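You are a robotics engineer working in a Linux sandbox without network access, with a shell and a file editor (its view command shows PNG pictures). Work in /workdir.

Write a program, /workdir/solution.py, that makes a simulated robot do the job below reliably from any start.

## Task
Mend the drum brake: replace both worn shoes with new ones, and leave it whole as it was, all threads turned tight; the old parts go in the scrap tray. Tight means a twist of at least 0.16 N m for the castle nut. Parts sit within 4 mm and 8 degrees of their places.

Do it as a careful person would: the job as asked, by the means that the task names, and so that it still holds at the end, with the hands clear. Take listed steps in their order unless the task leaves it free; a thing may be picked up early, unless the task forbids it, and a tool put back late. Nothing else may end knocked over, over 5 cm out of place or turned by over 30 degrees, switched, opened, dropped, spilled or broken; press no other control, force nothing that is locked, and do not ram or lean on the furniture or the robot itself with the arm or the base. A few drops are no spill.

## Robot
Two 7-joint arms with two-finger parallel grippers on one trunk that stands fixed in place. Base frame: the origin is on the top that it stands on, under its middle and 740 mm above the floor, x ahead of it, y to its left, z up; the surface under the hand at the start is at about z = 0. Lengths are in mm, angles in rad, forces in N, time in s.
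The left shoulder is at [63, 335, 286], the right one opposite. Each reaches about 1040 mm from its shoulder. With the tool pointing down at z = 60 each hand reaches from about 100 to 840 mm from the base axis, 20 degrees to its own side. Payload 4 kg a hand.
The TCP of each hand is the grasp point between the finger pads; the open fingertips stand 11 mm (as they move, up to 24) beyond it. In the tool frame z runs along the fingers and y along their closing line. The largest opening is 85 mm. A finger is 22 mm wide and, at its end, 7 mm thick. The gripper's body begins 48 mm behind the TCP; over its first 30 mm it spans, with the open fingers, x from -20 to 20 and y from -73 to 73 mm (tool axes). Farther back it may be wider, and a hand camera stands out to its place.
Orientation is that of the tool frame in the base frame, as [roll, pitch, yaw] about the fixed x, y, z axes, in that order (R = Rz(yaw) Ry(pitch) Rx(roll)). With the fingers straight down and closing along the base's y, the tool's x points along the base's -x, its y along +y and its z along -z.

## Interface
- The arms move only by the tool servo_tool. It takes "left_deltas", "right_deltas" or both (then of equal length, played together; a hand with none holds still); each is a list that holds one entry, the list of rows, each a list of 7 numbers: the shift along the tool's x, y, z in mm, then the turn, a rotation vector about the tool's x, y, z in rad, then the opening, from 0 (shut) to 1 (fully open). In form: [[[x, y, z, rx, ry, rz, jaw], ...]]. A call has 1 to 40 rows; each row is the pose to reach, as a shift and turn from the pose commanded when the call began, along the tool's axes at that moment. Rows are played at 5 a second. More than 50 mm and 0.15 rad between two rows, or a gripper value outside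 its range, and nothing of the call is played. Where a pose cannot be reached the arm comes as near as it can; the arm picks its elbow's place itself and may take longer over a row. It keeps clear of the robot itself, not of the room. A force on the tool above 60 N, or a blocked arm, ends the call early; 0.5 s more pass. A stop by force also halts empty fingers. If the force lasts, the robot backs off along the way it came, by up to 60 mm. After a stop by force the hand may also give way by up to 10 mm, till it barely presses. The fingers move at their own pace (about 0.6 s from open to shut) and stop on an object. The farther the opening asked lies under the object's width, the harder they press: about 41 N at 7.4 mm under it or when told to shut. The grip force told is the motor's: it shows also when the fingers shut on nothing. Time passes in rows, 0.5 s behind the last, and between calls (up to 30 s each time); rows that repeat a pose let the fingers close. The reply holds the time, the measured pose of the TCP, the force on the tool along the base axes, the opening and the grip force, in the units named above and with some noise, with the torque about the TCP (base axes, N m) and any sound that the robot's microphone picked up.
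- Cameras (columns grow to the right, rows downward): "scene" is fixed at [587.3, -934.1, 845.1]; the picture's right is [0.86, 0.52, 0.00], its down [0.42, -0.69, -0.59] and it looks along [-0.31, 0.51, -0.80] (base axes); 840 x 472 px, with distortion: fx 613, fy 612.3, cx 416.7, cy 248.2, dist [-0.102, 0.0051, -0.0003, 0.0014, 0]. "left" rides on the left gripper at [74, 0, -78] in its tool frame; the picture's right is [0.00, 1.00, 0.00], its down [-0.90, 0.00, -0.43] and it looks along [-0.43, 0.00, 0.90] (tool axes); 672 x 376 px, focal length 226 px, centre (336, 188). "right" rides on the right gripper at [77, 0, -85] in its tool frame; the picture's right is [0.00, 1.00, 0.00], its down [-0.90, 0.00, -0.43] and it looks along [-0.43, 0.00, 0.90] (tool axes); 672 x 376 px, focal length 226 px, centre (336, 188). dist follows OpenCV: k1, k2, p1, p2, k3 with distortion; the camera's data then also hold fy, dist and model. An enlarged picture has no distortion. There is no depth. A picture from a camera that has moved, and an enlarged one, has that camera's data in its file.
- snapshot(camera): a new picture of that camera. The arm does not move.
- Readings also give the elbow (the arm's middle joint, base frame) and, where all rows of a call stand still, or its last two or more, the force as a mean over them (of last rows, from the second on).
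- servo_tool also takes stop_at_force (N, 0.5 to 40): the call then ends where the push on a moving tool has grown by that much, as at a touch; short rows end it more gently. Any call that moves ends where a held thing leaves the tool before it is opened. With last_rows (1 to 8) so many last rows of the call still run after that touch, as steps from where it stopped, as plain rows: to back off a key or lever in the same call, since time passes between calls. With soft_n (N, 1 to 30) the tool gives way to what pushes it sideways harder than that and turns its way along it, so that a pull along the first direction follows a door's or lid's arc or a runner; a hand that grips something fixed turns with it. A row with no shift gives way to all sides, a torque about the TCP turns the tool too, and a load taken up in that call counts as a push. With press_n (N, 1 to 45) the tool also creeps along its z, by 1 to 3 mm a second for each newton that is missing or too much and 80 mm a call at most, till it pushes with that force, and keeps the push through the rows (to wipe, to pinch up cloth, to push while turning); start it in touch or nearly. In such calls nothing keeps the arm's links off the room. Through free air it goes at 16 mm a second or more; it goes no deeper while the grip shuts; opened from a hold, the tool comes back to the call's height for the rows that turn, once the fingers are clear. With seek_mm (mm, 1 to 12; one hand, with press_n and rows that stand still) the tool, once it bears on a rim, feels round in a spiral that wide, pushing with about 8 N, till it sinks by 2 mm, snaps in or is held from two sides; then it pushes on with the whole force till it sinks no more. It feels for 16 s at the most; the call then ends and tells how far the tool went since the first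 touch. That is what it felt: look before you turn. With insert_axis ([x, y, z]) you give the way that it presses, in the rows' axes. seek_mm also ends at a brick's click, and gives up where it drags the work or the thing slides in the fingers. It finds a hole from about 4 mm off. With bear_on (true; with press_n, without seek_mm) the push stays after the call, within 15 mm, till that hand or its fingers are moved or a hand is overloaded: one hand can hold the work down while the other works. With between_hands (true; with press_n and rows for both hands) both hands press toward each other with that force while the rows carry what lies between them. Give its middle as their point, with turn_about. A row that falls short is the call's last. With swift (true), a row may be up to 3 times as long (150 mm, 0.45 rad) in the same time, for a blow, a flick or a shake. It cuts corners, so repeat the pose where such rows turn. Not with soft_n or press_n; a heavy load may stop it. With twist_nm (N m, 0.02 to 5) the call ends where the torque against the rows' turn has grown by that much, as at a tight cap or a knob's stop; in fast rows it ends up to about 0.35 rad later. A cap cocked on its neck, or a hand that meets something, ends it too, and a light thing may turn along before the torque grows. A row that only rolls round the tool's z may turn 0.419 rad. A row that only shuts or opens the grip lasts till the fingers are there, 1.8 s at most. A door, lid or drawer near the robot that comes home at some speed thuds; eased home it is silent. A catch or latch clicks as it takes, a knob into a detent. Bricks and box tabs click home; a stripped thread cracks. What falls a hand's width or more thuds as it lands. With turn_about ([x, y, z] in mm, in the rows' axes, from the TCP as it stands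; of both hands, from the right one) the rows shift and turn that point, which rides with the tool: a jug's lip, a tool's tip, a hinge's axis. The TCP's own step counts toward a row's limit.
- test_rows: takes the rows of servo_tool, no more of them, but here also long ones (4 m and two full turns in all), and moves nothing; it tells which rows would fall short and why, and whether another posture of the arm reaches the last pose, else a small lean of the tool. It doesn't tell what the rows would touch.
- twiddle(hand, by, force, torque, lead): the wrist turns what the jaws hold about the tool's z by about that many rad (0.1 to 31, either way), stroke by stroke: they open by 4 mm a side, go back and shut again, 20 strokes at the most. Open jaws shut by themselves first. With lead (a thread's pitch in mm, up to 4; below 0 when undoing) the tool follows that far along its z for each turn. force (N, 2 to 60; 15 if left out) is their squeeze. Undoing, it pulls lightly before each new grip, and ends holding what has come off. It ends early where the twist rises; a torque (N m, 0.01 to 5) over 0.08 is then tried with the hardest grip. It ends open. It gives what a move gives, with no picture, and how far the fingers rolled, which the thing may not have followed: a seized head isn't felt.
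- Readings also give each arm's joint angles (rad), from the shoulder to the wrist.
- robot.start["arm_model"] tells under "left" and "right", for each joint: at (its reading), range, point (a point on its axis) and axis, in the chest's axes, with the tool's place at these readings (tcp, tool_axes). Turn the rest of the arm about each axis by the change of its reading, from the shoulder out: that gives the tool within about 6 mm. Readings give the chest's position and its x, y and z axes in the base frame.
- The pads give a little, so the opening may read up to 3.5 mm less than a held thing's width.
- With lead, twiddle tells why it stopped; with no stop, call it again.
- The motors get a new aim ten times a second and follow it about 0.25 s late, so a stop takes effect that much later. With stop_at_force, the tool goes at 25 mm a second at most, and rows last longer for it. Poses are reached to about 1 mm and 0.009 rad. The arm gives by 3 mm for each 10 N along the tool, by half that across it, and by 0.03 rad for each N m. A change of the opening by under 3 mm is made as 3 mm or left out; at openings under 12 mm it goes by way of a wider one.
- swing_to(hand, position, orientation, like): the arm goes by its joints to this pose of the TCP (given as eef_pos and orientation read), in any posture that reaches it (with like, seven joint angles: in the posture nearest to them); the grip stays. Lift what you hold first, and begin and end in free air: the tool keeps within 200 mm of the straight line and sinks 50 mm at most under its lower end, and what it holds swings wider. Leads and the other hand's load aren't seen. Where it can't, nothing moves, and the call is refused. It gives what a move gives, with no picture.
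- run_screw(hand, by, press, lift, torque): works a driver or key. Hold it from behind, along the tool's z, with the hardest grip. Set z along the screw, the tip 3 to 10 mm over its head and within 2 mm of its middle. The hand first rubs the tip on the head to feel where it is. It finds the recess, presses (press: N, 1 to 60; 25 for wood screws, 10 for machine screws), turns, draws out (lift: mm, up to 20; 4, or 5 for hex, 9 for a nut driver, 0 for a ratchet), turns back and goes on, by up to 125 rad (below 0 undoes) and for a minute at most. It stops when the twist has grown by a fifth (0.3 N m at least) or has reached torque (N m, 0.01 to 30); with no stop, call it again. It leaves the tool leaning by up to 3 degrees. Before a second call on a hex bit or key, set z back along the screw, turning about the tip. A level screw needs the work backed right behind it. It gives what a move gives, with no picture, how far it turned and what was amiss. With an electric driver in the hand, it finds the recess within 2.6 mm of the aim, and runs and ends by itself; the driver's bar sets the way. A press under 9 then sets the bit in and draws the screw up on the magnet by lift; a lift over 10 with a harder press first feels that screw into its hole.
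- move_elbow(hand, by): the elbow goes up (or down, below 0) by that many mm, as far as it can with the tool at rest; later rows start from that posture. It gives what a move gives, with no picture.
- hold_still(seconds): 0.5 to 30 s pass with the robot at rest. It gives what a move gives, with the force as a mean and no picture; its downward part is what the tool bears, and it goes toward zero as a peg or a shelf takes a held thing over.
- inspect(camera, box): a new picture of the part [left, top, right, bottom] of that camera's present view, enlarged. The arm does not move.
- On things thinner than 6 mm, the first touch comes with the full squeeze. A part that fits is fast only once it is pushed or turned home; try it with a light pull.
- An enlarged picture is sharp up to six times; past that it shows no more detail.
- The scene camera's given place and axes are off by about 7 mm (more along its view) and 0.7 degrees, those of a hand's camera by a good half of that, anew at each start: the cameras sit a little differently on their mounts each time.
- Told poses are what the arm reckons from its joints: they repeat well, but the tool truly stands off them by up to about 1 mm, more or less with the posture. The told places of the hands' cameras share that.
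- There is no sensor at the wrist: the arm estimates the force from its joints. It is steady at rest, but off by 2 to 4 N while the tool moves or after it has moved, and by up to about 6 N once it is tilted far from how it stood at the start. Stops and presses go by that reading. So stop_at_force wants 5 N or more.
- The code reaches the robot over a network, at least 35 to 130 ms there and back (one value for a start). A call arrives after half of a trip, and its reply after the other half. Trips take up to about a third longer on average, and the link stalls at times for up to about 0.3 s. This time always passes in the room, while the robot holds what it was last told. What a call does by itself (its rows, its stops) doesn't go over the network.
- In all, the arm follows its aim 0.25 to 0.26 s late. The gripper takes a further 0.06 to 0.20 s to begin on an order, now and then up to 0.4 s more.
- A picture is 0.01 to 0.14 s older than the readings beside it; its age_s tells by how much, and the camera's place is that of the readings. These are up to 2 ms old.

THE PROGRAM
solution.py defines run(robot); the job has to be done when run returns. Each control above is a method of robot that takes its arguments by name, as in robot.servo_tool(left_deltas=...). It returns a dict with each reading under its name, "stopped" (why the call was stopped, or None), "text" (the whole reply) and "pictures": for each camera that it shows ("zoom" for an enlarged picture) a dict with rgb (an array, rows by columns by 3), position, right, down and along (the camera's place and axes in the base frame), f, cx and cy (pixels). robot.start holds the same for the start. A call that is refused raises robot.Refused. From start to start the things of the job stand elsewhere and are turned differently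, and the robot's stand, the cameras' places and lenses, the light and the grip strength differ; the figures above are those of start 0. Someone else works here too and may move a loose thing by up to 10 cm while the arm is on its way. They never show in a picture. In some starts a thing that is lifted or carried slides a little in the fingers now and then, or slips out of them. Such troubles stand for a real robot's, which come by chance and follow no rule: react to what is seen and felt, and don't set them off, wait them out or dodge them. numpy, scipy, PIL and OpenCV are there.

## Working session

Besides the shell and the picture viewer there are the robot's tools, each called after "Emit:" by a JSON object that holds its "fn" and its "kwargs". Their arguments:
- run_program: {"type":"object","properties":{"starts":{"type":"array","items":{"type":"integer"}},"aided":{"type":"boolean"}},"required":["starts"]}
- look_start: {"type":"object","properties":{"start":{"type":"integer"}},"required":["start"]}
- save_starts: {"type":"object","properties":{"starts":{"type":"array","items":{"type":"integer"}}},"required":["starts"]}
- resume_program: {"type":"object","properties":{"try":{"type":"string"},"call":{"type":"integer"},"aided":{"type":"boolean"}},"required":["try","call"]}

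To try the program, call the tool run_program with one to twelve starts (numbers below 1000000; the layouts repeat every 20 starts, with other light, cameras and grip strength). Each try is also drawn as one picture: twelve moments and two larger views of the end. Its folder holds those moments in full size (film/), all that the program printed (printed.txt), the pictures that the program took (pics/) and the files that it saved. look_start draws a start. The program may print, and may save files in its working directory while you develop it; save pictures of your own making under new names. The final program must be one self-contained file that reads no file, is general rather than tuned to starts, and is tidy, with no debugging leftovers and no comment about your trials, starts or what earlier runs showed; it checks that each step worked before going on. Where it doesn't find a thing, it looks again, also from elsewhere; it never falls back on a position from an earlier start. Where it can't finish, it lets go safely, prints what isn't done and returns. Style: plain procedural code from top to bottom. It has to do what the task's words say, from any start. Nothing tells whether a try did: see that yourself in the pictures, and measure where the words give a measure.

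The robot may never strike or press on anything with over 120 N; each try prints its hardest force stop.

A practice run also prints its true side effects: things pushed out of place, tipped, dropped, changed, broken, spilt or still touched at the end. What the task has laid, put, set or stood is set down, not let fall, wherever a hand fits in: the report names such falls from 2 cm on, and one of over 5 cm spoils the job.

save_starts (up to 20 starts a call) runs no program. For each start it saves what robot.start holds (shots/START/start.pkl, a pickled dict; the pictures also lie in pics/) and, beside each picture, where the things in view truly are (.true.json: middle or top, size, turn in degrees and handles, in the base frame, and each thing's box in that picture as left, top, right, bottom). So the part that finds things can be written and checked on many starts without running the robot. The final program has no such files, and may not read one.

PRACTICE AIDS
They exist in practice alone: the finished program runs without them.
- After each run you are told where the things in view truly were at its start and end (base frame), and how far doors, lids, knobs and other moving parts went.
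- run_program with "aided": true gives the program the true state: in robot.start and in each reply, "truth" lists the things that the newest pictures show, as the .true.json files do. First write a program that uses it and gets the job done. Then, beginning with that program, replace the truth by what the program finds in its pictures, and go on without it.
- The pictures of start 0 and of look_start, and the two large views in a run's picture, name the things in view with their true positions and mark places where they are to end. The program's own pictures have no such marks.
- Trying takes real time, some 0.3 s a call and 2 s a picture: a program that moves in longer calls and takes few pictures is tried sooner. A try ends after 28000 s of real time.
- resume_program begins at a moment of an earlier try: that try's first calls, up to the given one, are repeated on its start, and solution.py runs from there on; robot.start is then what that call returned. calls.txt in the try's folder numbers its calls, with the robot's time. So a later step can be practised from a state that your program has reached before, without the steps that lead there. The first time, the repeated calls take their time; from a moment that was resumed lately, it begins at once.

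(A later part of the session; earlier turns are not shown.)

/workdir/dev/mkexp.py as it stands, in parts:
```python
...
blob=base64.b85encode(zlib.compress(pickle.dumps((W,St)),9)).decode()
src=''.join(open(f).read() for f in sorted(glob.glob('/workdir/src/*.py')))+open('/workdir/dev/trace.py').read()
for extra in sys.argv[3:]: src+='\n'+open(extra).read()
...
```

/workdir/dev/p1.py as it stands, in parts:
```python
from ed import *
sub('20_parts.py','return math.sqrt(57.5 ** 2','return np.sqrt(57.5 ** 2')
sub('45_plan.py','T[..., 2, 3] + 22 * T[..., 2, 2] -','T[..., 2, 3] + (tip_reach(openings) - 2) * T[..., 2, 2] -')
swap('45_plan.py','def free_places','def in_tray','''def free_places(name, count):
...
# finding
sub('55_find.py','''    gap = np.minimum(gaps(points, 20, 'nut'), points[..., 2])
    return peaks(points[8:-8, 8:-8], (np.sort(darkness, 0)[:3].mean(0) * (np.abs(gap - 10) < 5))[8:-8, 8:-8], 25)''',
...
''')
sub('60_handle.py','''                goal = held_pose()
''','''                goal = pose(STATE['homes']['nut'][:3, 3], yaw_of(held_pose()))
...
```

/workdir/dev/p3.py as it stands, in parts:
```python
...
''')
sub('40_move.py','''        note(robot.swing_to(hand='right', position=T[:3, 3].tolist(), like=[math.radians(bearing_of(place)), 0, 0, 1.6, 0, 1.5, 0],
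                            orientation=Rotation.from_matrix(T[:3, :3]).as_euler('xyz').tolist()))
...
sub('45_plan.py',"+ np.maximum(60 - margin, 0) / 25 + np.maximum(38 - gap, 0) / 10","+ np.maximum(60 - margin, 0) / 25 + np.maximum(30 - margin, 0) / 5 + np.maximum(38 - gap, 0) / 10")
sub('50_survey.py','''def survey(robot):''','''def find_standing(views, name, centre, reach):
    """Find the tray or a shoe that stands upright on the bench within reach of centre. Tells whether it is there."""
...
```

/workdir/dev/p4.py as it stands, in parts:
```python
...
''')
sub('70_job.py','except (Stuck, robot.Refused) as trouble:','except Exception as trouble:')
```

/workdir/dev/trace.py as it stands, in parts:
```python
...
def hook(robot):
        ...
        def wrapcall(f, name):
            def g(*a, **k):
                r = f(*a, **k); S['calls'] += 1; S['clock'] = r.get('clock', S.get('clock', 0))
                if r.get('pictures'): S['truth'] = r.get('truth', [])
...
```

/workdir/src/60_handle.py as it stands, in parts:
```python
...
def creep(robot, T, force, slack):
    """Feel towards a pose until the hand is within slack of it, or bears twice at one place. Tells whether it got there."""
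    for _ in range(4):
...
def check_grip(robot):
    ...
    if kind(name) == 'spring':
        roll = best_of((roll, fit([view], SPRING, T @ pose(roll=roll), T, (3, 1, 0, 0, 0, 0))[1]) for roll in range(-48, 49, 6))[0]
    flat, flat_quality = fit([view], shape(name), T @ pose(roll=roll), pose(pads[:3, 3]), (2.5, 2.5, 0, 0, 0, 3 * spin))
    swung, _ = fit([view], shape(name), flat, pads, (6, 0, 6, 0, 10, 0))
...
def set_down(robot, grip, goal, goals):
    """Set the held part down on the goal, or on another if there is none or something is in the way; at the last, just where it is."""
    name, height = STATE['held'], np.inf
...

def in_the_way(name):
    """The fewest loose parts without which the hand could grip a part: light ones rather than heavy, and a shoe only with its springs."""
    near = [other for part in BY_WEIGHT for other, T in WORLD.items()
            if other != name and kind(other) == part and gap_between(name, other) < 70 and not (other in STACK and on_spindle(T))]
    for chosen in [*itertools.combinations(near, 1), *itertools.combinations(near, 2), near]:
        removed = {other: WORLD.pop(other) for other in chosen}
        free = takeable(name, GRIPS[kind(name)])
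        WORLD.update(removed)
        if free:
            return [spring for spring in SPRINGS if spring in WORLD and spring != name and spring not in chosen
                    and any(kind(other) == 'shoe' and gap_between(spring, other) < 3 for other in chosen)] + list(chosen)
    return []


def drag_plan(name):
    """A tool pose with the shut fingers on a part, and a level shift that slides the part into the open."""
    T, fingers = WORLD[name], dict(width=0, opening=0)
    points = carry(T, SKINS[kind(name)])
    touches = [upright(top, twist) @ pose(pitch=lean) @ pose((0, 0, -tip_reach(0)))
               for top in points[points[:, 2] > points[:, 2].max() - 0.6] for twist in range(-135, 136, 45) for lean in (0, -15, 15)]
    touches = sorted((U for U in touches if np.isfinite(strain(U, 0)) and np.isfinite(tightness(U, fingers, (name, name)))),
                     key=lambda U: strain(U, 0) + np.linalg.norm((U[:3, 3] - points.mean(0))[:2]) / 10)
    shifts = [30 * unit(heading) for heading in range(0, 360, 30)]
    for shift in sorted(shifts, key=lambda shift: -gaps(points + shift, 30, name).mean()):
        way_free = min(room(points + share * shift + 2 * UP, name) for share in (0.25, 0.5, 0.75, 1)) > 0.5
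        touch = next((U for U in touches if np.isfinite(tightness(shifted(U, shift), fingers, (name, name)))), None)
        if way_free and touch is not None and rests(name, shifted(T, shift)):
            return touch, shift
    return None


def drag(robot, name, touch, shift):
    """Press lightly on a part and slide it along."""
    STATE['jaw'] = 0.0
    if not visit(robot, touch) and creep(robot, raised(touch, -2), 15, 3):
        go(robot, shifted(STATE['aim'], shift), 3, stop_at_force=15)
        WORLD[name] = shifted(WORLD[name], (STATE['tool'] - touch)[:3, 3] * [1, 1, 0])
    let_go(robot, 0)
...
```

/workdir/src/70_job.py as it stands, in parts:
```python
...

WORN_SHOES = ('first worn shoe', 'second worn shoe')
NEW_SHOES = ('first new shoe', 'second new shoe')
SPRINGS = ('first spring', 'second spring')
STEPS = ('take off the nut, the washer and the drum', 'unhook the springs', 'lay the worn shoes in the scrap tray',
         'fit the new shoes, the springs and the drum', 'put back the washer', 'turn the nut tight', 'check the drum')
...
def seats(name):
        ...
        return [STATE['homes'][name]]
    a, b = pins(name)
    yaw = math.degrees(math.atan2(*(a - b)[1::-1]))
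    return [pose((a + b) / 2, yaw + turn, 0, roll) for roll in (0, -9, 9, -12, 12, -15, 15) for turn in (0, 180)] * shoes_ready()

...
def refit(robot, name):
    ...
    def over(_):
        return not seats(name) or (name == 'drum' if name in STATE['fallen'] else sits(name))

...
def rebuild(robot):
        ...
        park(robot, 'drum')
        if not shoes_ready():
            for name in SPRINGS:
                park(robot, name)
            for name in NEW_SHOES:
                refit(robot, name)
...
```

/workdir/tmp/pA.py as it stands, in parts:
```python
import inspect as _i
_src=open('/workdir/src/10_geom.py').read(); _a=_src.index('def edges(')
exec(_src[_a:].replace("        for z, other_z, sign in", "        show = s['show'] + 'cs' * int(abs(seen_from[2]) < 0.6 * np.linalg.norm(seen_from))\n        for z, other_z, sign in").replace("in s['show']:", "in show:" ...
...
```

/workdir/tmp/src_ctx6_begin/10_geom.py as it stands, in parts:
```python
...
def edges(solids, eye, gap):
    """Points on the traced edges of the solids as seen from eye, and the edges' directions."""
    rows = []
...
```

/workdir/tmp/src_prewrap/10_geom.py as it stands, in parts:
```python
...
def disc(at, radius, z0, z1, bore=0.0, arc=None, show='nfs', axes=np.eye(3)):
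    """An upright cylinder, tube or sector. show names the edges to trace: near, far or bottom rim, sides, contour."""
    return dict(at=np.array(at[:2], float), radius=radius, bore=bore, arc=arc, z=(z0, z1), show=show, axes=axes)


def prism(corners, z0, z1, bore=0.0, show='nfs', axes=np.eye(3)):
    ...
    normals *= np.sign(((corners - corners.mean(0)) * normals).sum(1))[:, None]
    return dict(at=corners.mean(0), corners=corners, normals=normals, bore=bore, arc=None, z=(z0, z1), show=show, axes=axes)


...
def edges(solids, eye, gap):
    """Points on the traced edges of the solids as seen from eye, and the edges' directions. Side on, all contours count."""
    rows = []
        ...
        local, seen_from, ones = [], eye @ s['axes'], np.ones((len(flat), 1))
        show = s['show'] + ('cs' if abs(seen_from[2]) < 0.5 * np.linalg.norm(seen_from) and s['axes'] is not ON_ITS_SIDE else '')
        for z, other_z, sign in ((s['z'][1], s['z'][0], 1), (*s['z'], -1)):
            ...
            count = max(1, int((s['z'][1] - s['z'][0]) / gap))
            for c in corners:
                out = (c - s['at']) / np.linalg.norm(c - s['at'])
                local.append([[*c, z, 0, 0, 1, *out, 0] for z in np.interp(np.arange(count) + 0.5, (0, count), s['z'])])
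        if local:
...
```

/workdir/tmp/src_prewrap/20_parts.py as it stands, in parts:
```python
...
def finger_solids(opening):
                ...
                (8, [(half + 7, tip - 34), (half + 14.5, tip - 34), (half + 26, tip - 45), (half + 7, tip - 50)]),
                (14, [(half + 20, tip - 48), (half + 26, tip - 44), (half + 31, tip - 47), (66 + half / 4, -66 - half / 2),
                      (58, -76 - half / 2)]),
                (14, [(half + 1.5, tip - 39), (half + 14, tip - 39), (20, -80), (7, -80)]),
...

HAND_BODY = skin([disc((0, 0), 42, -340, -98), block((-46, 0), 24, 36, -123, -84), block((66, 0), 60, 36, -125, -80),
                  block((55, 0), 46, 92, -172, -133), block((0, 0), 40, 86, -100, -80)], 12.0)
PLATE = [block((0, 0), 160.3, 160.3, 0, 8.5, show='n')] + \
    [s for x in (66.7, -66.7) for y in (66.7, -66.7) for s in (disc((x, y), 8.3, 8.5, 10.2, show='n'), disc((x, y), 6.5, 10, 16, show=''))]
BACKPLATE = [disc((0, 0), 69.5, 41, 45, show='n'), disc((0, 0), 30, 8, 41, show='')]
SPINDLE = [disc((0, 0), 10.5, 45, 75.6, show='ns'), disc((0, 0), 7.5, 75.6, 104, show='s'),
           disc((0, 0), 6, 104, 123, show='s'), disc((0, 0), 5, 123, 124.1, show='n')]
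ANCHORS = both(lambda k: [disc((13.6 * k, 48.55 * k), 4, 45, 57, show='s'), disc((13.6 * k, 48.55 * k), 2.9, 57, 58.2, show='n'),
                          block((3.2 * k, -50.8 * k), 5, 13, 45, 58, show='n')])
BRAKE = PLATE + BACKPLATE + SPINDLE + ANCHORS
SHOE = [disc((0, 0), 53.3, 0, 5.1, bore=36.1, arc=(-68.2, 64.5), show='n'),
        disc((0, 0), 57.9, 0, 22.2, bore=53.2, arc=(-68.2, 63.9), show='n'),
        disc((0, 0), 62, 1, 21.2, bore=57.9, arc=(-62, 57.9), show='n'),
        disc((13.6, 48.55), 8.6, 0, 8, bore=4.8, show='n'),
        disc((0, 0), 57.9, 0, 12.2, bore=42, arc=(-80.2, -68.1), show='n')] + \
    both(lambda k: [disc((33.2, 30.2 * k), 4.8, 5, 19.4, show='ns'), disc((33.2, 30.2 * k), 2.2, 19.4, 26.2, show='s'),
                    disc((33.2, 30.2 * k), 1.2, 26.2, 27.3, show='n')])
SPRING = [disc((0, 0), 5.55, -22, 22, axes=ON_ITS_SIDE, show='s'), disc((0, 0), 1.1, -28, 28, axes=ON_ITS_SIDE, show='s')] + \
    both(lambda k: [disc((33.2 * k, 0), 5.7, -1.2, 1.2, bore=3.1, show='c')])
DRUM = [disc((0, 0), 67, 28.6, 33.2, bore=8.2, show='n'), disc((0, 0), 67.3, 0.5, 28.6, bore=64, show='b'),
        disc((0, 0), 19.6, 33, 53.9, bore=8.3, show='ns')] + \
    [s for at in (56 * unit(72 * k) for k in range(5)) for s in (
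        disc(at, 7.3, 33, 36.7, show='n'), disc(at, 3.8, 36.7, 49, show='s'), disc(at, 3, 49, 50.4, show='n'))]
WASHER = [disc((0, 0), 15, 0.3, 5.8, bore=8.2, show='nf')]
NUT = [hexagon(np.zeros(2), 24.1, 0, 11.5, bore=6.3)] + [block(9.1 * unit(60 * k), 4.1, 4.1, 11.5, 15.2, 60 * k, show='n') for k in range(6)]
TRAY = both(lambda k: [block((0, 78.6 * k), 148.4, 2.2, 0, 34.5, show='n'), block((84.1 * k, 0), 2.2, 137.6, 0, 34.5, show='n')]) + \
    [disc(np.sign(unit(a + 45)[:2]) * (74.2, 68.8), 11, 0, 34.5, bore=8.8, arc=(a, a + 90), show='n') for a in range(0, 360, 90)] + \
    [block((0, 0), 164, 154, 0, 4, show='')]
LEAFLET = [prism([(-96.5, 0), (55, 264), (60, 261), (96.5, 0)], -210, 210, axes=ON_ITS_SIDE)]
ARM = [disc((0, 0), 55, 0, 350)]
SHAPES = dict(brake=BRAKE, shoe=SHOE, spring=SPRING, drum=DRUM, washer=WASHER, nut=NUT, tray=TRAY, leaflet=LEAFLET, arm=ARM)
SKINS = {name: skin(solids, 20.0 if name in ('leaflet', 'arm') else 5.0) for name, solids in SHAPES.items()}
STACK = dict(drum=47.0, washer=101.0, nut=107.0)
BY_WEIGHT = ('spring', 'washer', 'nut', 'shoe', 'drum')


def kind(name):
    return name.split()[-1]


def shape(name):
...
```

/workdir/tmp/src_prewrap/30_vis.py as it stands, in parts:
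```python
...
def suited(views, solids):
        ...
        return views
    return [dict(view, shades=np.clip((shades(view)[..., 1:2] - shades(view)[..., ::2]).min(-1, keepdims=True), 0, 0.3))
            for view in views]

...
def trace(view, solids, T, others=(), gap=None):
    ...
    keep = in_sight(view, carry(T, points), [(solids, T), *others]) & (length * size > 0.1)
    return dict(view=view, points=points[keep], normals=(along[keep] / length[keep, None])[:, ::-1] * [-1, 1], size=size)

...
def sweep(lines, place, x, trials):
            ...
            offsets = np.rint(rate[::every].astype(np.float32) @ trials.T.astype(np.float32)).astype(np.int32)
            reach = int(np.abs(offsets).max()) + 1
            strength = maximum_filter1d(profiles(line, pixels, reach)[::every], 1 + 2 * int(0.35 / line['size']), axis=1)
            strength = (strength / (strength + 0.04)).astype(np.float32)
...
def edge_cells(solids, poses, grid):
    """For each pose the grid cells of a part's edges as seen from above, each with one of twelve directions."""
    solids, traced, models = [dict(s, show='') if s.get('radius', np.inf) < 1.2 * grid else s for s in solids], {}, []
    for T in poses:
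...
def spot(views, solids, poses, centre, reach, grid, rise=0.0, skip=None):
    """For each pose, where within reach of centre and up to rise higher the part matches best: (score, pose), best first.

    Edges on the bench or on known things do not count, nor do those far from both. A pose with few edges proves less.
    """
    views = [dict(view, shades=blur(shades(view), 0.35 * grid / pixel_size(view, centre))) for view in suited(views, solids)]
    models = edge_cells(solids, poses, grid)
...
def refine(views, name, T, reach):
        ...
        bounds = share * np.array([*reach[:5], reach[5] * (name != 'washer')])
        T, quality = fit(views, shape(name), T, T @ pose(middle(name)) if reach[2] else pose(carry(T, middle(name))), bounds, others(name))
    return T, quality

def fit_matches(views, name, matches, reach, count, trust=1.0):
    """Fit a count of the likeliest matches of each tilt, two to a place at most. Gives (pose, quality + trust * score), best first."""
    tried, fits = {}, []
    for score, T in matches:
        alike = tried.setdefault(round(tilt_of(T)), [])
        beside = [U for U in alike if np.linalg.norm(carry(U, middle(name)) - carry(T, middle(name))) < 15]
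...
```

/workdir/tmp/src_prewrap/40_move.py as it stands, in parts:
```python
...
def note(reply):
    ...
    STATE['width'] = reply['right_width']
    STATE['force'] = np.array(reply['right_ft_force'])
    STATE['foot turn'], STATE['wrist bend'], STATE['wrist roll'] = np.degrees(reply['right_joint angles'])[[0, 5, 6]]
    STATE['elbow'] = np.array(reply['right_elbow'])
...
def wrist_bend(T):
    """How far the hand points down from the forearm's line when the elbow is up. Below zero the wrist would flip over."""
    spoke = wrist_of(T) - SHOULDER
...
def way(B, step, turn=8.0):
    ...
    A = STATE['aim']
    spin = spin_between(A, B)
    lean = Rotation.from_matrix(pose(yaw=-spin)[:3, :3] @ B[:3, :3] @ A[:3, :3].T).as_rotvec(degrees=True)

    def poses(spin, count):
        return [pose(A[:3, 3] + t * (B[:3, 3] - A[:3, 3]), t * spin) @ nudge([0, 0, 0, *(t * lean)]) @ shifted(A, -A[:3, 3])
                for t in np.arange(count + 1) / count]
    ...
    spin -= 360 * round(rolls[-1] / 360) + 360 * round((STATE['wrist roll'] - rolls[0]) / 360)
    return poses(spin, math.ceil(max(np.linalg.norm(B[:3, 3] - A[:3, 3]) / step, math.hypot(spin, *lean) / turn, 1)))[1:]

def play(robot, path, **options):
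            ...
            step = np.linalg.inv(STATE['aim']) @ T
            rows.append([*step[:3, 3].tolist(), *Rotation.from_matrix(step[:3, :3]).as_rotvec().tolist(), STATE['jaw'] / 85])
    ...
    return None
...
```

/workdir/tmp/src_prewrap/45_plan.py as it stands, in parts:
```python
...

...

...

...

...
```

```bash
cd /workdir && cat > dev/tidy1.py <<'E'
import sys; sys.path.insert(0,'/workdir/dev')
from ed import *
f='10_geom.py'
sub(f,"    return dict(at=corners.mean(0), corners=corners, normals=normals, bore=bore, arc=None, z=(z0, z1), show=show, axes=axes)",
"    return dict(at=corners.mean(0), corners=corners, normals=normals, bore=bore, arc=None, z=(z0, z1), show=show,\n                axes=axes)")
sub(f,'''    """An upright cylinder, tube or sector. show names the edges to trace: near, far or bottom rim, sides, contour."""''',
'''    """An upright cylinder, tube or sector.

    The letters of show name the edges to trace: n near rim, f far rim, b bottom rim, s sides, c contour.
    """''')
sub(f,'''    """Points on the traced edges of the solids as seen from eye, and the edges' directions. Side on, all contours count."""''',
'''    """Points on the traced edges of the solids as seen from eye, and the edges' directions."""''')
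sub(f,"""        show = s['show'] + ('cs' if abs(seen_from[2]) < 0.5 * np.linalg.norm(seen_from) and s['axes'] is not ON_ITS_SIDE else '')""",
"""        side_on = abs(seen_from[2]) < 0.5 * np.linalg.norm(seen_from) and s['axes'] is not ON_ITS_SIDE
        show = s['show'] + ('cs' if side_on else '')""")
sub(f,"""            for c in corners:
                out = (c - s['at']) / np.linalg.norm(c - s['at'])
                local.append([[*c, z, 0, 0, 1, *out, 0] for z in np.interp(np.arange(count) + 0.5, (0, count), s['z'])])""",
"""            levels = np.interp(np.arange(count) + 0.5, (0, count), s['z'])
            for c in corners:
                out = (c - s['at']) / np.linalg.norm(c - s['at'])
                local.append([[*c, z, 0, 0, 1, *out, 0] for z in levels])""")
f='20_parts.py'
sub(f,"""(half + 31, tip - 47), (66 + half / 4, -66 - half / 2),
                      (58, -76 - half / 2)]),""","""(half + 31, tip - 47),
                      (66 + half / 4, -66 - half / 2), (58, -76 - half / 2)]),""")
swap(f,'HAND_BODY = skin(','STACK = dict','''HAND_BODY = skin([disc((0, 0), 42, -340, -98), block((-46, 0), 24, 36, -123, -84), block((66, 0), 60, 36, -125, -80),
                  block((55, 0), 46, 92, -172, -133), block((0, 0), 40, 86, -100, -80)], 12.0)
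PLATE = [block((0, 0), 160.3, 160.3, 0, 8.5, show='n'),
         *(s for at in itertools.product((66.7, -66.7), repeat=2)
           for s in (disc(at, 8.3, 8.5, 10.2, show='n'), disc(at, 6.5, 10, 16, show='')))]
BACKPLATE = [disc((0, 0), 69.5, 41, 45, show='n'), disc((0, 0), 30, 8, 41, show='')]
SPINDLE = [disc((0, 0), 10.5, 45, 75.6, show='ns'), disc((0, 0), 7.5, 75.6, 104, show='s'),
           disc((0, 0), 6, 104, 123, show='s'), disc((0, 0), 5, 123, 124.1, show='n')]
ANCHORS = both(lambda k: [disc((13.6 * k, 48.55 * k), 4, 45, 57, show='s'),
                          disc((13.6 * k, 48.55 * k), 2.9, 57, 58.2, show='n'),
                          block((3.2 * k, -50.8 * k), 5, 13, 45, 58, show='n')])
BRAKE = PLATE + BACKPLATE + SPINDLE + ANCHORS
SHOE = [disc((0, 0), 53.3, 0, 5.1, bore=36.1, arc=(-68.2, 64.5), show='n'),
        disc((0, 0), 57.9, 0, 22.2, bore=53.2, arc=(-68.2, 63.9), show='n'),
        disc((0, 0), 62, 1, 21.2, bore=57.9, arc=(-62, 57.9), show='n'),
        disc((13.6, 48.55), 8.6, 0, 8, bore=4.8, show='n'),
        disc((0, 0), 57.9, 0, 12.2, bore=42, arc=(-80.2, -68.1), show='n'),
        *both(lambda k: [disc((33.2, 30.2 * k), 4.8, 5, 19.4, show='ns'),
                         disc((33.2, 30.2 * k), 2.2, 19.4, 26.2, show='s'),
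                         disc((33.2, 30.2 * k), 1.2, 26.2, 27.3, show='n')])]
SPRING = [disc((0, 0), 5.55, -22, 22, axes=ON_ITS_SIDE, show='s'),
          disc((0, 0), 1.1, -28, 28, axes=ON_ITS_SIDE, show='s'),
          *both(lambda k: [disc((33.2 * k, 0), 5.7, -1.2, 1.2, bore=3.1, show='c')])]
DRUM = [disc((0, 0), 67, 28.6, 33.2, bore=8.2, show='n'),
        disc((0, 0), 67.3, 0.5, 28.6, bore=64, show='b'),
        disc((0, 0), 19.6, 33, 53.9, bore=8.3, show='ns'),
        *(s for at in (56 * unit(72 * k) for k in range(5)) for s in (
            disc(at, 7.3, 33, 36.7, show='n'), disc(at, 3.8, 36.7, 49, show='s'), disc(at, 3, 49, 50.4, show='n')))]
WASHER = [disc((0, 0), 15, 0.3, 5.8, bore=8.2, show='nf')]
NUT = [hexagon(np.zeros(2), 24.1, 0, 11.5, bore=6.3),
       *(block(9.1 * unit(60 * k), 4.1, 4.1, 11.5, 15.2, 60 * k, show='n') for k in range(6))]
TRAY = [*both(lambda k: [block((0, 78.6 * k), 148.4, 2.2, 0, 34.5, show='n'),
                         block((84.1 * k, 0), 2.2, 137.6, 0, 34.5, show='n')]),
        *(disc(np.sign(unit(a + 45)[:2]) * (74.2, 68.8), 11, 0, 34.5, bore=8.8, arc=(a, a + 90), show='n')
          for a in range(0, 360, 90)),
        block((0, 0), 164, 154, 0, 4, show='')]
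LEAFLET = [prism([(-96.5, 0), (55, 264), (60, 261), (96.5, 0)], -210, 210, axes=ON_ITS_SIDE)]
ARM = [disc((0, 0), 55, 0, 350)]
SHAPES = dict(brake=BRAKE, shoe=SHOE, spring=SPRING, drum=DRUM, washer=WASHER, nut=NUT, tray=TRAY, leaflet=LEAFLET,
              arm=ARM)
SKINS = {name: skin(solids, 20.0 if name in ('leaflet', 'arm') else 5.0) for name, solids in SHAPES.items()}
WORN_SHOES = ('first worn shoe', 'second worn shoe')
NEW_SHOES = ('first new shoe', 'second new shoe')
SPRINGS = ('first spring', 'second spring')
''')
sub('70_job.py','''WORN_SHOES = ('first worn shoe', 'second worn shoe')
NEW_SHOES = ('first new shoe', 'second new shoe')
SPRINGS = ('first spring', 'second spring')
''','')
f='30_vis.py'
sub(f,"""    return [dict(view, shades=np.clip((shades(view)[..., 1:2] - shades(view)[..., ::2]).min(-1, keepdims=True), 0, 0.3))
            for view in views]""","""    return [dict(view, shades=(shades(view)[..., 1:2] - shades(view)[..., ::2]).min(-1, keepdims=True).clip(0, 0.3))
            for view in views]""")
sub(f,"""    return dict(view=view, points=points[keep], normals=(along[keep] / length[keep, None])[:, ::-1] * [-1, 1], size=size)""",
"""    normals = (along[keep] / length[keep, None])[:, ::-1] * [-1, 1]
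    return dict(view=view, points=points[keep], normals=normals, size=size)""")
sub(f,"""            reach = int(np.abs(offsets).max()) + 1
            strength = maximum_filter1d(profiles(line, pixels, reach)[::every], 1 + 2 * int(0.35 / line['size']), axis=1)""",
"""            reach, slack = int(np.abs(offsets).max()) + 1, 1 + 2 * int(0.35 / line['size'])
            strength = maximum_filter1d(profiles(line, pixels, reach)[::every], slack, axis=1)""")
sub(f,"""    solids, traced, models = [dict(s, show='') if s.get('radius', np.inf) < 1.2 * grid else s for s in solids], {}, []""",
"""    solids = [dict(s, show='') if s.get('radius', np.inf) < 1.2 * grid else s for s in solids]
    traced, models = {}, []""")
sub(f,'''    """For each pose, where within reach of centre and up to rise higher the part matches best: (score, pose), best first.

    Edges on the bench or on known things do not count, nor do those far from both. A pose with few edges proves less.
    """
    views = [dict(view, shades=blur(shades(view), 0.35 * grid / pixel_size(view, centre))) for view in suited(views, solids)]''',
'''    """For each pose, where within reach of centre and up to rise higher the part matches best.

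    Gives (score, pose), best first. Edges on the bench or on known things do not count, nor do those far from both.
    A pose with few edges proves less.
    """
    views = [dict(view, shades=blur(shades(view), 0.35 * grid / pixel_size(view, centre)))
             for view in suited(views, solids)]''')
sub(f,"""        T, quality = fit(views, shape(name), T, T @ pose(middle(name)) if reach[2] else pose(carry(T, middle(name))), bounds, others(name))""",
"""        frame = T @ pose(middle(name)) if reach[2] else pose(carry(T, middle(name)))
        T, quality = fit(views, shape(name), T, frame, bounds, others(name))""")
sub(f,'''    """Fit a count of the likeliest matches of each tilt, two to a place at most. Gives (pose, quality + trust * score), best first."""''',
'''    """Fit a count of the likeliest matches of each tilt, two to a place at most.

    Gives (pose, quality + trust * score), best first.
    """''')
f='40_move.py'
sub(f,'''    """How far the hand points down from the forearm's line when the elbow is up. Below zero the wrist would flip over."""''',
'''    """How far the hand points down from the forearm's line when the elbow is up. Below zero the wrist flips over."""''')
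sub(f,"""        return [pose(A[:3, 3] + t * (B[:3, 3] - A[:3, 3]), t * spin) @ nudge([0, 0, 0, *(t * lean)]) @ shifted(A, -A[:3, 3])""",
"""        return [pose(A[:3, 3] + t * shift, t * spin) @ nudge([0, 0, 0, *(t * lean)]) @ shifted(A, -A[:3, 3])""")
sub(f,"    spin = spin_between(A, B)\n","    shift, spin = B[:3, 3] - A[:3, 3], spin_between(A, B)\n")
sub(f,"max(np.linalg.norm(B[:3, 3] - A[:3, 3]) / step,","max(np.linalg.norm(shift) / step,")
sub(f,"""            rows.append([*step[:3, 3].tolist(), *Rotation.from_matrix(step[:3, :3]).as_rotvec().tolist(), STATE['jaw'] / 85])""",
"""            turn = Rotation.from_matrix(step[:3, :3]).as_rotvec()
            rows.append([*step[:3, 3].tolist(), *turn.tolist(), STATE['jaw'] / 85])""")
sub(f,"""    trust = 0.4 if np.linalg.norm(miss[:3, 3]) < 2.5 else 1.0
    STATE['aim'] = T @ nudge(trust * np.array([*miss[:3, 3], *Rotation.from_matrix(miss[:3, :3]).as_rotvec(degrees=True)]))""",
"""    miss = np.array([*miss[:3, 3], *Rotation.from_matrix(miss[:3, :3]).as_rotvec(degrees=True)])
    trust = 0.4 if np.linalg.norm(miss[:3]) < 2.5 else 1.0
    STATE['aim'] = T @ nudge(trust * miss)""")
sub(f,'''    """How far a pose must rise for the arm to reach it, and for the hand to pass freely with its load or its moving fingers."""''',
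'''    """How far a pose must rise for the arm to reach it and the hand to pass, with its load or its moving fingers."""''')
sub(f,"    STATE['force'] = np.array(reply['right_ft_force'])\n","")
sub(f,"""        middle = np.clip((low + high) / 2, half, [672, 376] - half)
        box = np.rint([*(middle - half), *(middle + half)]).astype(int).tolist()""","""        centre = np.clip((low + high) / 2, half, [672, 376] - half)
        box = np.rint([*(centre - half), *(centre + half)]).astype(int).tolist()""")
f='45_plan.py'
sub(f,"""    held = [(place @ pose(yaw=turn) @ FINGERS_DOWN @ pose(pitch=pitch) @ pose((0, 0, depth - tip_reach(width))), 0.4 * rank)""",
"""    tips = tip_reach(width)
    held = [(place @ pose(yaw=turn) @ FINGERS_DOWN @ pose(pitch=pitch) @ pose((0, 0, depth - tips)), 0.4 * rank)""")
swap(f,'GRIPS = dict(','def tightness','''SHOE_WALL = [pose(56.3 * unit(a) + 14 * UP, a + 90) for a in (-12, 0, 12)]
SHOE_RIM = [pose(56.3 * unit(a) + 16 * UP, a + 90) for a in range(-20, 21, 10)]
SHOE_WEB = [pose(49 * unit(a) + 3 * UP, a + 90) for a in range(-50, 51, 10)]
GRIPS = dict(
    nut=[*grips(24, 38, NUT_FLATS, [0], [4.5]),
         *grips(24, 36, NUT_FLATS, ALL_ROUND, [7, 4, 1, -2], 2),
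         *grips(28, 38, NUT_CORNERS, ALL_ROUND, [7, 4], 4),
         *grips(28, 38, NUT_CORNERS, [-15, 0, 15], [1, -2], 4)],
    washer=[*grips(30, 42, WASHER_RIM, [0], [2]),
            *grips(30, 38, WASHER_RIM, ALL_ROUND, [7, 2, -1], 2)],
    drum=[*grips(40, 58, DRUM_HUB, [-8, 0, 8], [8]),
          *grips(40, 54, DRUM_HUB, range(-30, 31, 15), [6, 2], 2),
          *grips(40, 54, DRUM_HUB, [-45, 45], [6, 2], 7),
          *grips(6, 15, DRUM_WALL, [-135, 135], [14, 10], 2)],
    spring=[*grips(12, 15.5, [pose((x, 0, 0)) for x in (-9, -7, 7, 9)], [-18, -14, 14, 18], [0.6], rolls=SLIGHT_ROLLS),
            *grips(12, 15.5, [pose((x, 0, 0)) for x in (-8, 8)], [0], [2.5], rolls=SLIGHT_ROLLS),
            *grips(12, 15.5, SPRING_COIL, [-30, -22, -15, 15, 22, 30], [2, 0.5], 2, WIDE_ROLLS),
            *grips(12, 15.5, SPRING_COIL, [-14, -7, 0, 7, 14], [3.5, 2], 2, WIDE_ROLLS),
            *grips(12, 15.5, SPRING_ENDS, [-14, -7, 0, 7, 14], [3.5, 2], 4, WIDE_ROLLS),
            *grips(78, 85, SPRING_LENGTH, [0], [4, 2.5], 6)],
    shoe=[*grips(10, 18, SHOE_WALL, [-30, -24, -18, -9, 0, 9, 18, 24, 30], [2]),
          *grips(10, 18, SHOE_RIM, range(-70, 71, 10), [2], 2),
          *grips(26, 36, SHOE_WEB, ALL_ROUND, [6, 1], 2),
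          *(grip for a in range(-60, 61, 10) for grip in
            grips(22, 32, [pose(56 * unit(a) + 11 * UP, a, 0, 90)], ALL_ROUND, [6, 3, 1], 2 + abs(a) / 30))])


def strain(T, openings):
    """How awkward tool poses are for the arm; infinite where it cannot take them."""
    (stretch, twist), bend = posture(T), wrist_bend(T)
    x, y, z, height = np.moveaxis(T[..., 2, :], -1, 0)
    lean = np.degrees(np.arccos(np.clip(-z, -1, 1)))
    tips = height + (tip_reach(openings) - 2) * z - 11 * np.abs(x) - (openings / 2 + 7) * np.abs(y)
    folding = (np.maximum(290 - stretch, 0) / 50) ** 2 + np.maximum(16 - bend, 0) * lean / 100
    possible = ~cramped(T) & (stretch < 700) & (bend < 100) & (lean < 48) & (np.abs(twist) < 150) & (tips > 0)
    return np.where(possible, (lean / 25) ** 2 + (twist / 110) ** 2 + folding, np.inf)


''')
sub(f,"ALL_ROUND = range(-180, 180, 15)\n","ALL_ROUND = range(-180, 180, 15)\nSLIGHT_ROLLS, WIDE_ROLLS = (-15, -11, 0, 11, 15), range(-20, 21, 10)\n")
sub(f,"""    poses, openings = WORLD[name] @ np.array([grip['pose'] for grip in choice]), np.array([grip['opening'] for grip in choice])""",
"""    poses = WORLD[name] @ np.array([grip['pose'] for grip in choice])
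    openings = np.array([grip['opening'] for grip in choice])""")
sub(f,"""    return any(np.isfinite(tightness(WORLD[name] @ grip['pose'], grip, (name, None))) for grip in likely_grips(name, choice)[0])""",
'''    """Whether the hand can get at a part with any of its grips."""
    return any(np.isfinite(tightness(WORLD[name] @ grip['pose'], grip, (name, None)))
               for grip in likely_grips(name, GRIPS[kind(name)])[0])''')
sub(f,"def takeable(name, choice):","def takeable(name):"); sub('60_handle.py',"takeable(name, GRIPS[kind(name)])","takeable(name)")
sub(f,'''    """The best of the grips and goals for moving a part, or None. goals are (cost, pose). A held part has but one grip."""''',
'''    """The best grip and goal for moving a part, or None. goals are (cost, pose). A held part has but one grip."""''')
sub(f,"""    totals = np.array([cost + costs + extra + strain(goal @ held, openings) for cost, goal in goals])""","""    totals = np.array([cost + costs + extra + strain(goal @ held, openings) for cost, goal in goals])""")
sub(f,"""            taking[column], checks = tightness(WORLD[name] @ grip['pose'], grip, (name, None)), checks - 1""",
"""            taking[column] = tightness(WORLD[name] @ grip['pose'], grip, (name, None))
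            checks -= 1""")
sub(f,"""            total, checks = totals[row, column] + taking[column] + tightness(goal @ grip['held'], grip, (name, name)), checks - 1""",
"""            total = totals[row, column] + taking[column] + tightness(goal @ grip['held'], grip, (name, name))
            checks -= 1""")
sub(f,"""    costs = np.linalg.norm((points - here)[:, :2], axis=1) / 100 + (np.abs(reach - 430) - 140).clip(0) / 30 \\
        + (60 - margin).clip(0) / 25""","""    costs = np.linalg.norm((points - here)[:, :2], axis=1) / 100 + (np.abs(reach - 430) - 140).clip(0) / 30
    costs += (60 - margin).clip(0) / 25""")
sub(f,"""    return points[:, 2].min() < 3 and min(room(points + 12 * UP, name), np.min(off_kept_place(name, points)) - 3) > 5 + spare""",
"""    gap = min(room(points + 12 * UP, name), np.min(off_kept_place(name, points)) - 3)
    return points[:, 2].min() < 3 and gap > 5 + spare""")
sub(f,'''    """Upright poses for a part on the bench. A rolled spring is let go just over it, turned so that it tips towards flat."""''',
'''    """Upright poses for a part on the bench. A rolled spring is let go just over it, turned so that it tips flat."""''')
sub(f,"""for yaw in range(0, 360, 30) if lies_free(name, standing(name, pose(yaw=yaw), place), 3)""","""for yaw in range(0, 360, 30)
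            if lies_free(name, standing(name, pose(yaw=yaw), place), 3)""")
sub(f,"""    return np.isfinite(strain(T @ grip[key], grip['opening'])) and np.isfinite(tightness(T @ grip[key], grip, (name, name)))""",
"""    tool = T @ grip[key]
    return np.isfinite(strain(tool, grip['opening'])) and np.isfinite(tightness(tool, grip, (name, name)))""")
swap(f,'def edge_goals():',None,'''def edge_goals():
    """Poses for an overturned drum: on its edge, where the hand can get at the hub even if the drum rolls a little."""
    goals, on_hub = [], grips(40, 54, DRUM_HUB[:1], [-45, 45], [2])
    for (cost, place), yaw in itertools.product(free_places('drum', 5), ALL_ROUND):
        T = standing('drum', pose(yaw=yaw, pitch=90), place)
        if any(all(allows('drum', T @ pose(yaw=roll), grip, 'pose') for roll in (-10, 10)) for grip in on_hub):
            goals += [(cost, T @ pose(yaw=spin)) for spin in ALL_ROUND]
    return goals


def halfway_goals(name):
    """Poses on the bench in which a fallen part lies nearer to upright than it does now."""
    turn = shifted(WORLD[name], -WORLD[name][:3, 3])
    tipped = sorted((nudge([0, 0, 0, *(angle * unit(axis))]) @ turn
                     for axis in range(0, 360, 15) for angle in (30, 45, 60, 75)), key=tilt_of)
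    ways = [(0, T) for T in resting_turns(kind(name))[::3] if tilt_of(T) > 1]
    ways += [(tilt_of(T) / 6, pose(yaw=yaw) @ T) for T in tipped[:24] for yaw in range(0, 360, 45)]
    return [(cost + extra, standing(name, T, place)) for cost, place in free_places(name, 3)
            for extra, T in ways if tilt_of(T) < tilt_of(turn) - 15]


def regrip_plan(name, goals):
    """A move to the bench after which a part can be taken to one of the goals, or at least lies nearer to upright."""
    choice = GRIPS[kind(name)]
    if name == 'drum' and tilt_of(WORLD[name]) > 135:
        return plan(name, edge_goals(), choice)
    fitting = [grip for grip in choice
               if not grip['makeshift'] and any(allows(name, T, grip, 'held') for _, T in goals[:14])]
    handy = [(cost, T) for cost, T in bench_goals(name)
             if tilt_of(T) > 1 or any(allows(name, T, grip, 'pose') for grip in fitting)]
    return plan(name, handy, choice) or plan(name, halfway_goals(name), choice)


''')
f='50_survey.py'
sub(f,'''    """Find how the hand camera sits on its mount, and the brake with its drum, washer and nut. Gives the fit's quality."""''',
'''    """Find how the hand camera sits on its mount, and the brake with drum, washer and nut. Gives the fit's quality."""''')
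sub(f,"""            WORLD[name] = best_of(fit(views, shape(name), WORLD[name] @ U, WORLD[name], (0, 0, 0, 0, 0, 8), others(name))
                                  for U in turns(period, 12))[0]""","""            fits = [fit(views, shape(name), WORLD[name] @ U, WORLD[name], (0, 0, 0, 0, 0, 8), others(name))
                    for U in turns(period, 12)]
            WORLD[name] = best_of(fits)[0]""")
sub(f,"""            STATE['hand mount'] = mount @ nudge(x[:6])
            return [project(line['view'], carry(brake @ pose(x[6:9], x[9]) @ line['pose'], line['points'])) for line in lines]""",
"""            STATE['hand mount'], moved = mount @ nudge(x[:6]), brake @ pose(x[6:9], x[9])
            return [project(line['view'], carry(moved @ line['pose'], line['points'])) for line in lines]""")
swap(f,'def find_leaflet(views):','def find_brake','''def find_leaflet(views):
    """Find the leaflet that stands facing the brake, by its face being brighter just inside its rim than outside."""
    rim = [((x, 0), (0, 18)) for x in range(-180, 181, 40)]
    rim += [((210 * k, y), (-18 * k, 0)) for k in (1, -1) for y in range(30, 200, 30)]
    face = pose((0, -96.5, 0), roll=60)
    pairs = carry(face, [[[*np.add(at, k * np.array(inward)), 0] for k in (1, -1)] for at, inward in rim])
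    places, matches = lattice((350, 170, 0), (14, 14, 1)) + (0, 330, 0), []
    for yaw in range(0, 360, 5):
        turned, contrast = pose(WORLD['brake'][:3, 3], yaw), np.zeros(len(places))
        for view in views:
            pixels = project(view, carry(turned, places[:, None, None] + pairs))
            shade = sample(shades(view)[..., 2], pixels)[..., 0]
            contrast += (unhidden(view, pixels).all(-1) * (shade[..., 0] - shade[..., 1]).clip(-0.4, 0.4)).sum(1)
        matches.append((contrast.max(), turned @ pose(places[contrast.argmax()])))
    matches.sort(key=lambda match: -match[0])
    T, quality = best_of(refine(views, 'leaflet', T, (20, 20, 0, 0, 0, 5)) for _, T in matches[:20])
    if quality > GOOD_FIT:
        WORLD['leaflet'] = T


def map_bench(views):
    """Bare bench is where the wood's grain in two pictures agrees and its tone is even. Anything may stand beyond."""
    points, grains, tones = ground_grid(WORLD['brake'][:3, 3], 520, MAP_GRID), [], []
    for view in views:
        pixels = project(view, points)
        image, seen = sample(shades(view), pixels).mean(-1), unhidden(view, pixels)
        grain = blur(image, 0.6) - blur(image, 2)
        grains.append((seen * grain / np.sqrt(blur(grain * grain, 2) + 1e-5), seen))
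        tones.append(cv2.medianBlur(image, 5))
    agree = np.zeros_like(tones)
    for (i, (a, sees_a)), (k, (b, sees_b)) in itertools.combinations(enumerate(grains), 2):
        alike = blur(a * b, 7) > 0.4 * np.sqrt(blur(a * a, 7) * blur(b * b, 7) + 1e-3)
        agree[[i, k]] = np.maximum(agree[[i, k]], alike & sees_a & sees_b)
    uneven = [np.abs(tone - blur(tone * wood, 20) / (blur(wood, 20) + 1e-6)) for tone, wood in zip(tones, agree)]
    patches = label(((uneven * agree).sum(0) < 0.17 * agree.sum(0)) | (gaps(points + 3 * UP, 30) < 28))[0]
    bench = patches == patches[len(points) // 2, len(points) // 2]
    STATE.update(map=points, inland=distance_transform_edt(np.pad(bench, 1))[1:-1, 1:-1] * MAP_GRID,
                 heights=np.minimum(2.5 * MAP_GRID * distance_transform_edt(~bench), 290))


''')
sub(f,"""    first = [make_view(robot.start['pictures']['scene']), make_view(robot.start['pictures']['right'], STATE['tool'], 85)]""",
"""    pictures = robot.start['pictures']
    first = [make_view(pictures['scene']), make_view(pictures['right'], STATE['tool'], 85)]""")
sub(f,"""        score, T = best_of((spot([view], CLOSED_BRAKE, turns(90, 5), SHOULDER + (250, 0, 0), 450, 3)[0] for view in first), 0)""",
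"""        matches = [spot([view], CLOSED_BRAKE, turns(90, 5), SHOULDER + (250, 0, 0), 450, 3)[0] for view in first]
        score, T = best_of(matches, 0)""")
sub(f,"others(name)) for name, T in inner_parts(turned).items()}","others(name))\n                    for name, T in inner_parts(turned).items()}")
f='55_find.py'
sub(f,'''    """The ways that a kind of part comes to rest on level ground: a shoe also on its pins or its lining, a drum also on its hub."""
    ways = dict(shoe=[pose(pitch=168), *(pose(pitch=90.3) @ pose(yaw=rock) for rock in (6, -2))], drum=[pose(pitch=180)])''',
'''    """The ways that a kind of part rests on level ground: a shoe also on its pins or lining, a drum also on its hub."""
    ways = dict(shoe=[pose(pitch=168), *(pose(pitch=90.3) @ pose(yaw=rock) for rock in (6, -2))],
                drum=[pose(pitch=180)])''')
sub(f,"""        body, ring = (np.sort([np.roll(shade, np.rint(radius * unit(a)[:2]).astype(int), (0, 1)) for a in range(0, 360, 30)], 0)
                      for radius in (3.4, 7.6))""","""        body, ring = (np.sort([np.roll(shade, step, (0, 1)) for step in np.rint(radius * circle).astype(int)], 0)
                      for radius in (3.4, 7.6))""")
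sub(f,"    darkness = []\n","    circle, darkness = np.array([unit(a)[:2] for a in range(0, 360, 30)]), []\n")
sub(f,"""    for ways, rise, coarsest, if_explained, count in ((resting_turns(part), 0, 2, 0, 4), (all_turns(part), top + 3, 3, 0.3, 3)):""",
"""    on_bench, anyhow = (resting_turns(part), 0, 2, 0, 4), (all_turns(part), top + 3, 3, 0.3, 3)
    for ways, rise, coarsest, if_explained, count in (on_bench, anyhow):""")
sub(f,"""        matches = spot(weighted, shape(name), poses, centre, HUNT_REACH, np.clip(girth(name) / 20, 1.8, coarsest), rise, name)""",
"""        grid = np.clip(girth(name) / 20, 1.8, coarsest)
        matches = spot(weighted, shape(name), poses, centre, HUNT_REACH, grid, rise, name)""")
sub(f,"""for other, T in WORLD.items() if other not in (name, 'arm', 'leaflet')])""","""for other, T in WORLD.items()
                       if other not in (name, 'arm', 'leaflet')])""")
sub(f,"""    return peaks(points, total / (count + 0.5) * (STATE['heights'] < 100) * (np.linalg.norm((points - SHOULDER)[..., :2], axis=-1) > 130), 100)""",
"""    possible = (STATE['heights'] < 100) & (np.linalg.norm((points - SHOULDER)[..., :2], axis=-1) > 130)
    return peaks(points, possible * total / (count + 0.5), 100)""")
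sub(f,'''    """Find a part that does not lie as it was thought to: just there, there about, where the bench has changed, or on the larger things."""''',
'''    """Find a missing part: just where it was, there about, where the bench has changed, or on the larger things."""''')
sub(f,"""    if not any(find_standing(look_round(robot, before[:3, 3] + height * UP, 60, None, 0), 'tray', before[:3, 3], 200) for height in (200, HIGH)):""",
"""    if not any(find_standing(look_round(robot, before[:3, 3] + height * UP, 60, None, 0), 'tray', before[:3, 3], 200)
               for height in (200, HIGH)):""")
sub(f,"""    point = carry(WORLD[name], middle(name))
    visit(robot, upright(point + (75 + girth(name) / 2) * UP, np.clip(posture(STATE['aim'])[1], -135, 135)) @ pose((-30, 0, 0)))""",
"""    point, twist = carry(WORLD[name], middle(name)), np.clip(posture(STATE['aim'])[1], -135, 135)
    visit(robot, upright(point + (75 + girth(name) / 2) * UP, twist) @ pose((-30, 0, 0)))""")
f='60_handle.py'
sub(f,'''    """Feel towards a pose until the hand is within slack of it, or bears twice at one place. Tells whether it got there."""''',
'''    """Feel towards a pose until within slack of it, or until bearing twice at one place. Tells whether it got there."""''')
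sub(f,"""        roll = best_of((roll, fit([view], SPRING, T @ pose(roll=roll), T, (3, 1, 0, 0, 0, 0))[1]) for roll in range(-48, 49, 6))[0]""",
"""        roll = best_of((roll, fit([view], SPRING, T @ pose(roll=roll), T, (3, 1, 0, 0, 0, 0))[1])
                       for roll in range(-48, 49, 6))[0]""")
sub(f,'''    """Set the held part down on the goal, or on another if there is none or something is in the way; at the last, just where it is."""''',
'''    """Set the held part down on the goal; failing that on another of the goals, and at the last just where it is."""''')
swap(f,'def in_the_way(name):','def drag(robot','''def in_the_way(name):
    """The fewest loose parts without which the hand could grip a part: light ones first, and springs before shoes."""
    near = [other for part in BY_WEIGHT for other, T in WORLD.items() if other != name and kind(other) == part
            and gap_between(name, other) < 70 and not (other in STACK and on_spindle(T))]
    for chosen in [*itertools.combinations(near, 1), *itertools.combinations(near, 2), near]:
        removed = {other: WORLD.pop(other) for other in chosen}
        free = takeable(name)
        WORLD.update(removed)
        if free:
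            hooked = [spring for spring in SPRINGS if spring in WORLD and spring != name and spring not in chosen
                      and any(kind(other) == 'shoe' and gap_between(spring, other) < 3 for other in chosen)]
            return [*hooked, *chosen]
    return []


def drag_plan(name):
    """A tool pose with the shut fingers on a part, and a level shift that slides the part into the open."""
    def free(tool):
        return np.isfinite(tightness(tool, dict(width=0, opening=0), (name, name)))

    T = WORLD[name]
    points = carry(T, SKINS[kind(name)])
    tops = points[points[:, 2] > points[:, 2].max() - 0.6]
    touches = [upright(top, twist) @ pose(pitch=lean) @ pose((0, 0, -tip_reach(0)))
               for top in tops for twist in range(-135, 136, 45) for lean in (0, -15, 15)]
    touches = sorted((U for U in touches if np.isfinite(strain(U, 0)) and free(U)),
                     key=lambda U: strain(U, 0) + np.linalg.norm((U[:3, 3] - points.mean(0))[:2]) / 10)
    shifts = [30 * unit(heading) for heading in range(0, 360, 30)]
    for shift in sorted(shifts, key=lambda shift: -gaps(points + shift, 30, name).mean()):
        way_free = min(room(points + share * shift + 2 * UP, name) for share in (0.25, 0.5, 0.75, 1)) > 0.5
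        touch = next((U for U in touches if free(shifted(U, shift))), None)
        if way_free and touch is not None and rests(name, shifted(T, shift)):
            return touch, shift
    return None


''')
f='70_job.py'
sub(f,"""    return [pose((a + b) / 2, yaw + turn, 0, roll) for roll in (0, -9, 9, -12, 12, -15, 15) for turn in (0, 180)] * shoes_ready()""",
"""    return [pose((a + b) / 2, yaw + turn, 0, roll) for roll in (0, -9, 9, -12, 12, -15, 15) for turn in (0, 180)]""")
sub(f,"    a, b = pins(name)\n","    if not shoes_ready():\n        return []\n    a, b = pins(name)\n")
sub(f,"""        return not seats(name) or (name == 'drum' if name in STATE['fallen'] else sits(name))""",
"""        fallen = name in STATE['fallen']
        return not seats(name) or (fallen and name == 'drum') or (sits(name) and not fallen)""")
E
python3 dev/tidy1.py && sed -i "s/STATE\['force'\]/S.get('F')/g; s/r = f(\*a, \*\*k); S\['calls'\] += 1;/r = f(*a, **k); S['calls'] += 1; S['F'] = r.get('right_ft_force');/" dev/trace.py; cd src; awk 'length>120 {print FILENAME ":" FNR ":" $0}' *.py; cd ..; cat > dev/lint.py <<'E'
import ast,glob,collections,builtins
src=''.join(open(f).read() for f in sorted(glob.glob('/workdir/src/*.py'))); t=ast.parse(src)
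loads=collections.Counter(n.id for n in ast.walk(t) if isinstance(n,ast.Name) and isinstance(n.ctx,ast.Load))
top=set()
for n in t.body:
    if isinstance(n,(ast.FunctionDef,ast.ClassDef)): top.add(n.name)
    elif isinstance(n,(ast.Import,ast.ImportFrom)): top|={a.asname or a.name for a in n.names}
    elif isinstance(n,ast.Assign): top|={m.id for x in n.targets for m in ast.walk(x) if isinstance(m,ast.Name)}
print('unused top:',[n for n in top if not loads[n]])
for f in t.body:
    if isinstance(f,ast.FunctionDef):
        st={n.id for n in ast.walk(f) if isinstance(n,ast.Name) and isinstance(n.ctx,ast.Store)}|{a.arg for a in ast.walk(f) if isinstance(a,ast.arg)}|{n.name for n in ast.walk(f) if isinstance(n,ast.FunctionDef) and n is not f}
        ld={n.id for n in ast.walk(f) if isinstance(n,ast.Name) and isinstance(n.ctx,ast.Load)}
        if st-ld-{'_'}: print(f.name,'unused',st-ld-{'_'})
        if ld-st-top-set(dir(builtins)): print(f.name,'UNDEFINED',ld-st-top-set(dir(builtins)))
        if st&top: print(f.name,'shadows',st&top)
print('no docstring:',[f.name for f in t.body if isinstance(f,ast.FunctionDef) and not ast.get_docstring(f)], len(src.split('\n')))
E
python3 dev/lint.py
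```

```text
10_geom.py:154:                corners = [s['at'] + s['radius'] * unit(math.degrees(math.atan2(y, x)) + k * spread)[:2] for k in (-1, 1)]
30_vis.py:238:    """How clearly the pictures show an edge at each point of a level grid, and twice its direction, as a complex number."""
45_plan.py:170:    """Poses for a shoe in the tray, upright or else lying as it does now, and off the middle so that another finds room."""
55_find.py:142:    places = changed_places(robot, name) + [WORLD[other][:3, 3] for other in ('brake', 'drum', 'tray') if other in WORLD]
unused top: ['run']
block shadows {'outline'}
trace shadows {'others'}
nearest_peaks shadows {'middle'}
fit shadows {'others'}
resting_turns shadows {'way'}
run UNDEFINED {'trouble'}
no docstring: ['unit', 'wrap', 'carry', 'shifted', 'raised', 'yaw_of', 'tilt_of', 'levelled', 'block', 'hexagon', 'both', 'kind', 'shape', 'middle', 'held_pose', 'gap_between', 'lattice', 'camera_of', 'project', 'blur', 'slopes', 'best_of', 'wrist_of', 'go', 'turns', 'on_spindle', 'sits', 'run'] 1846
```

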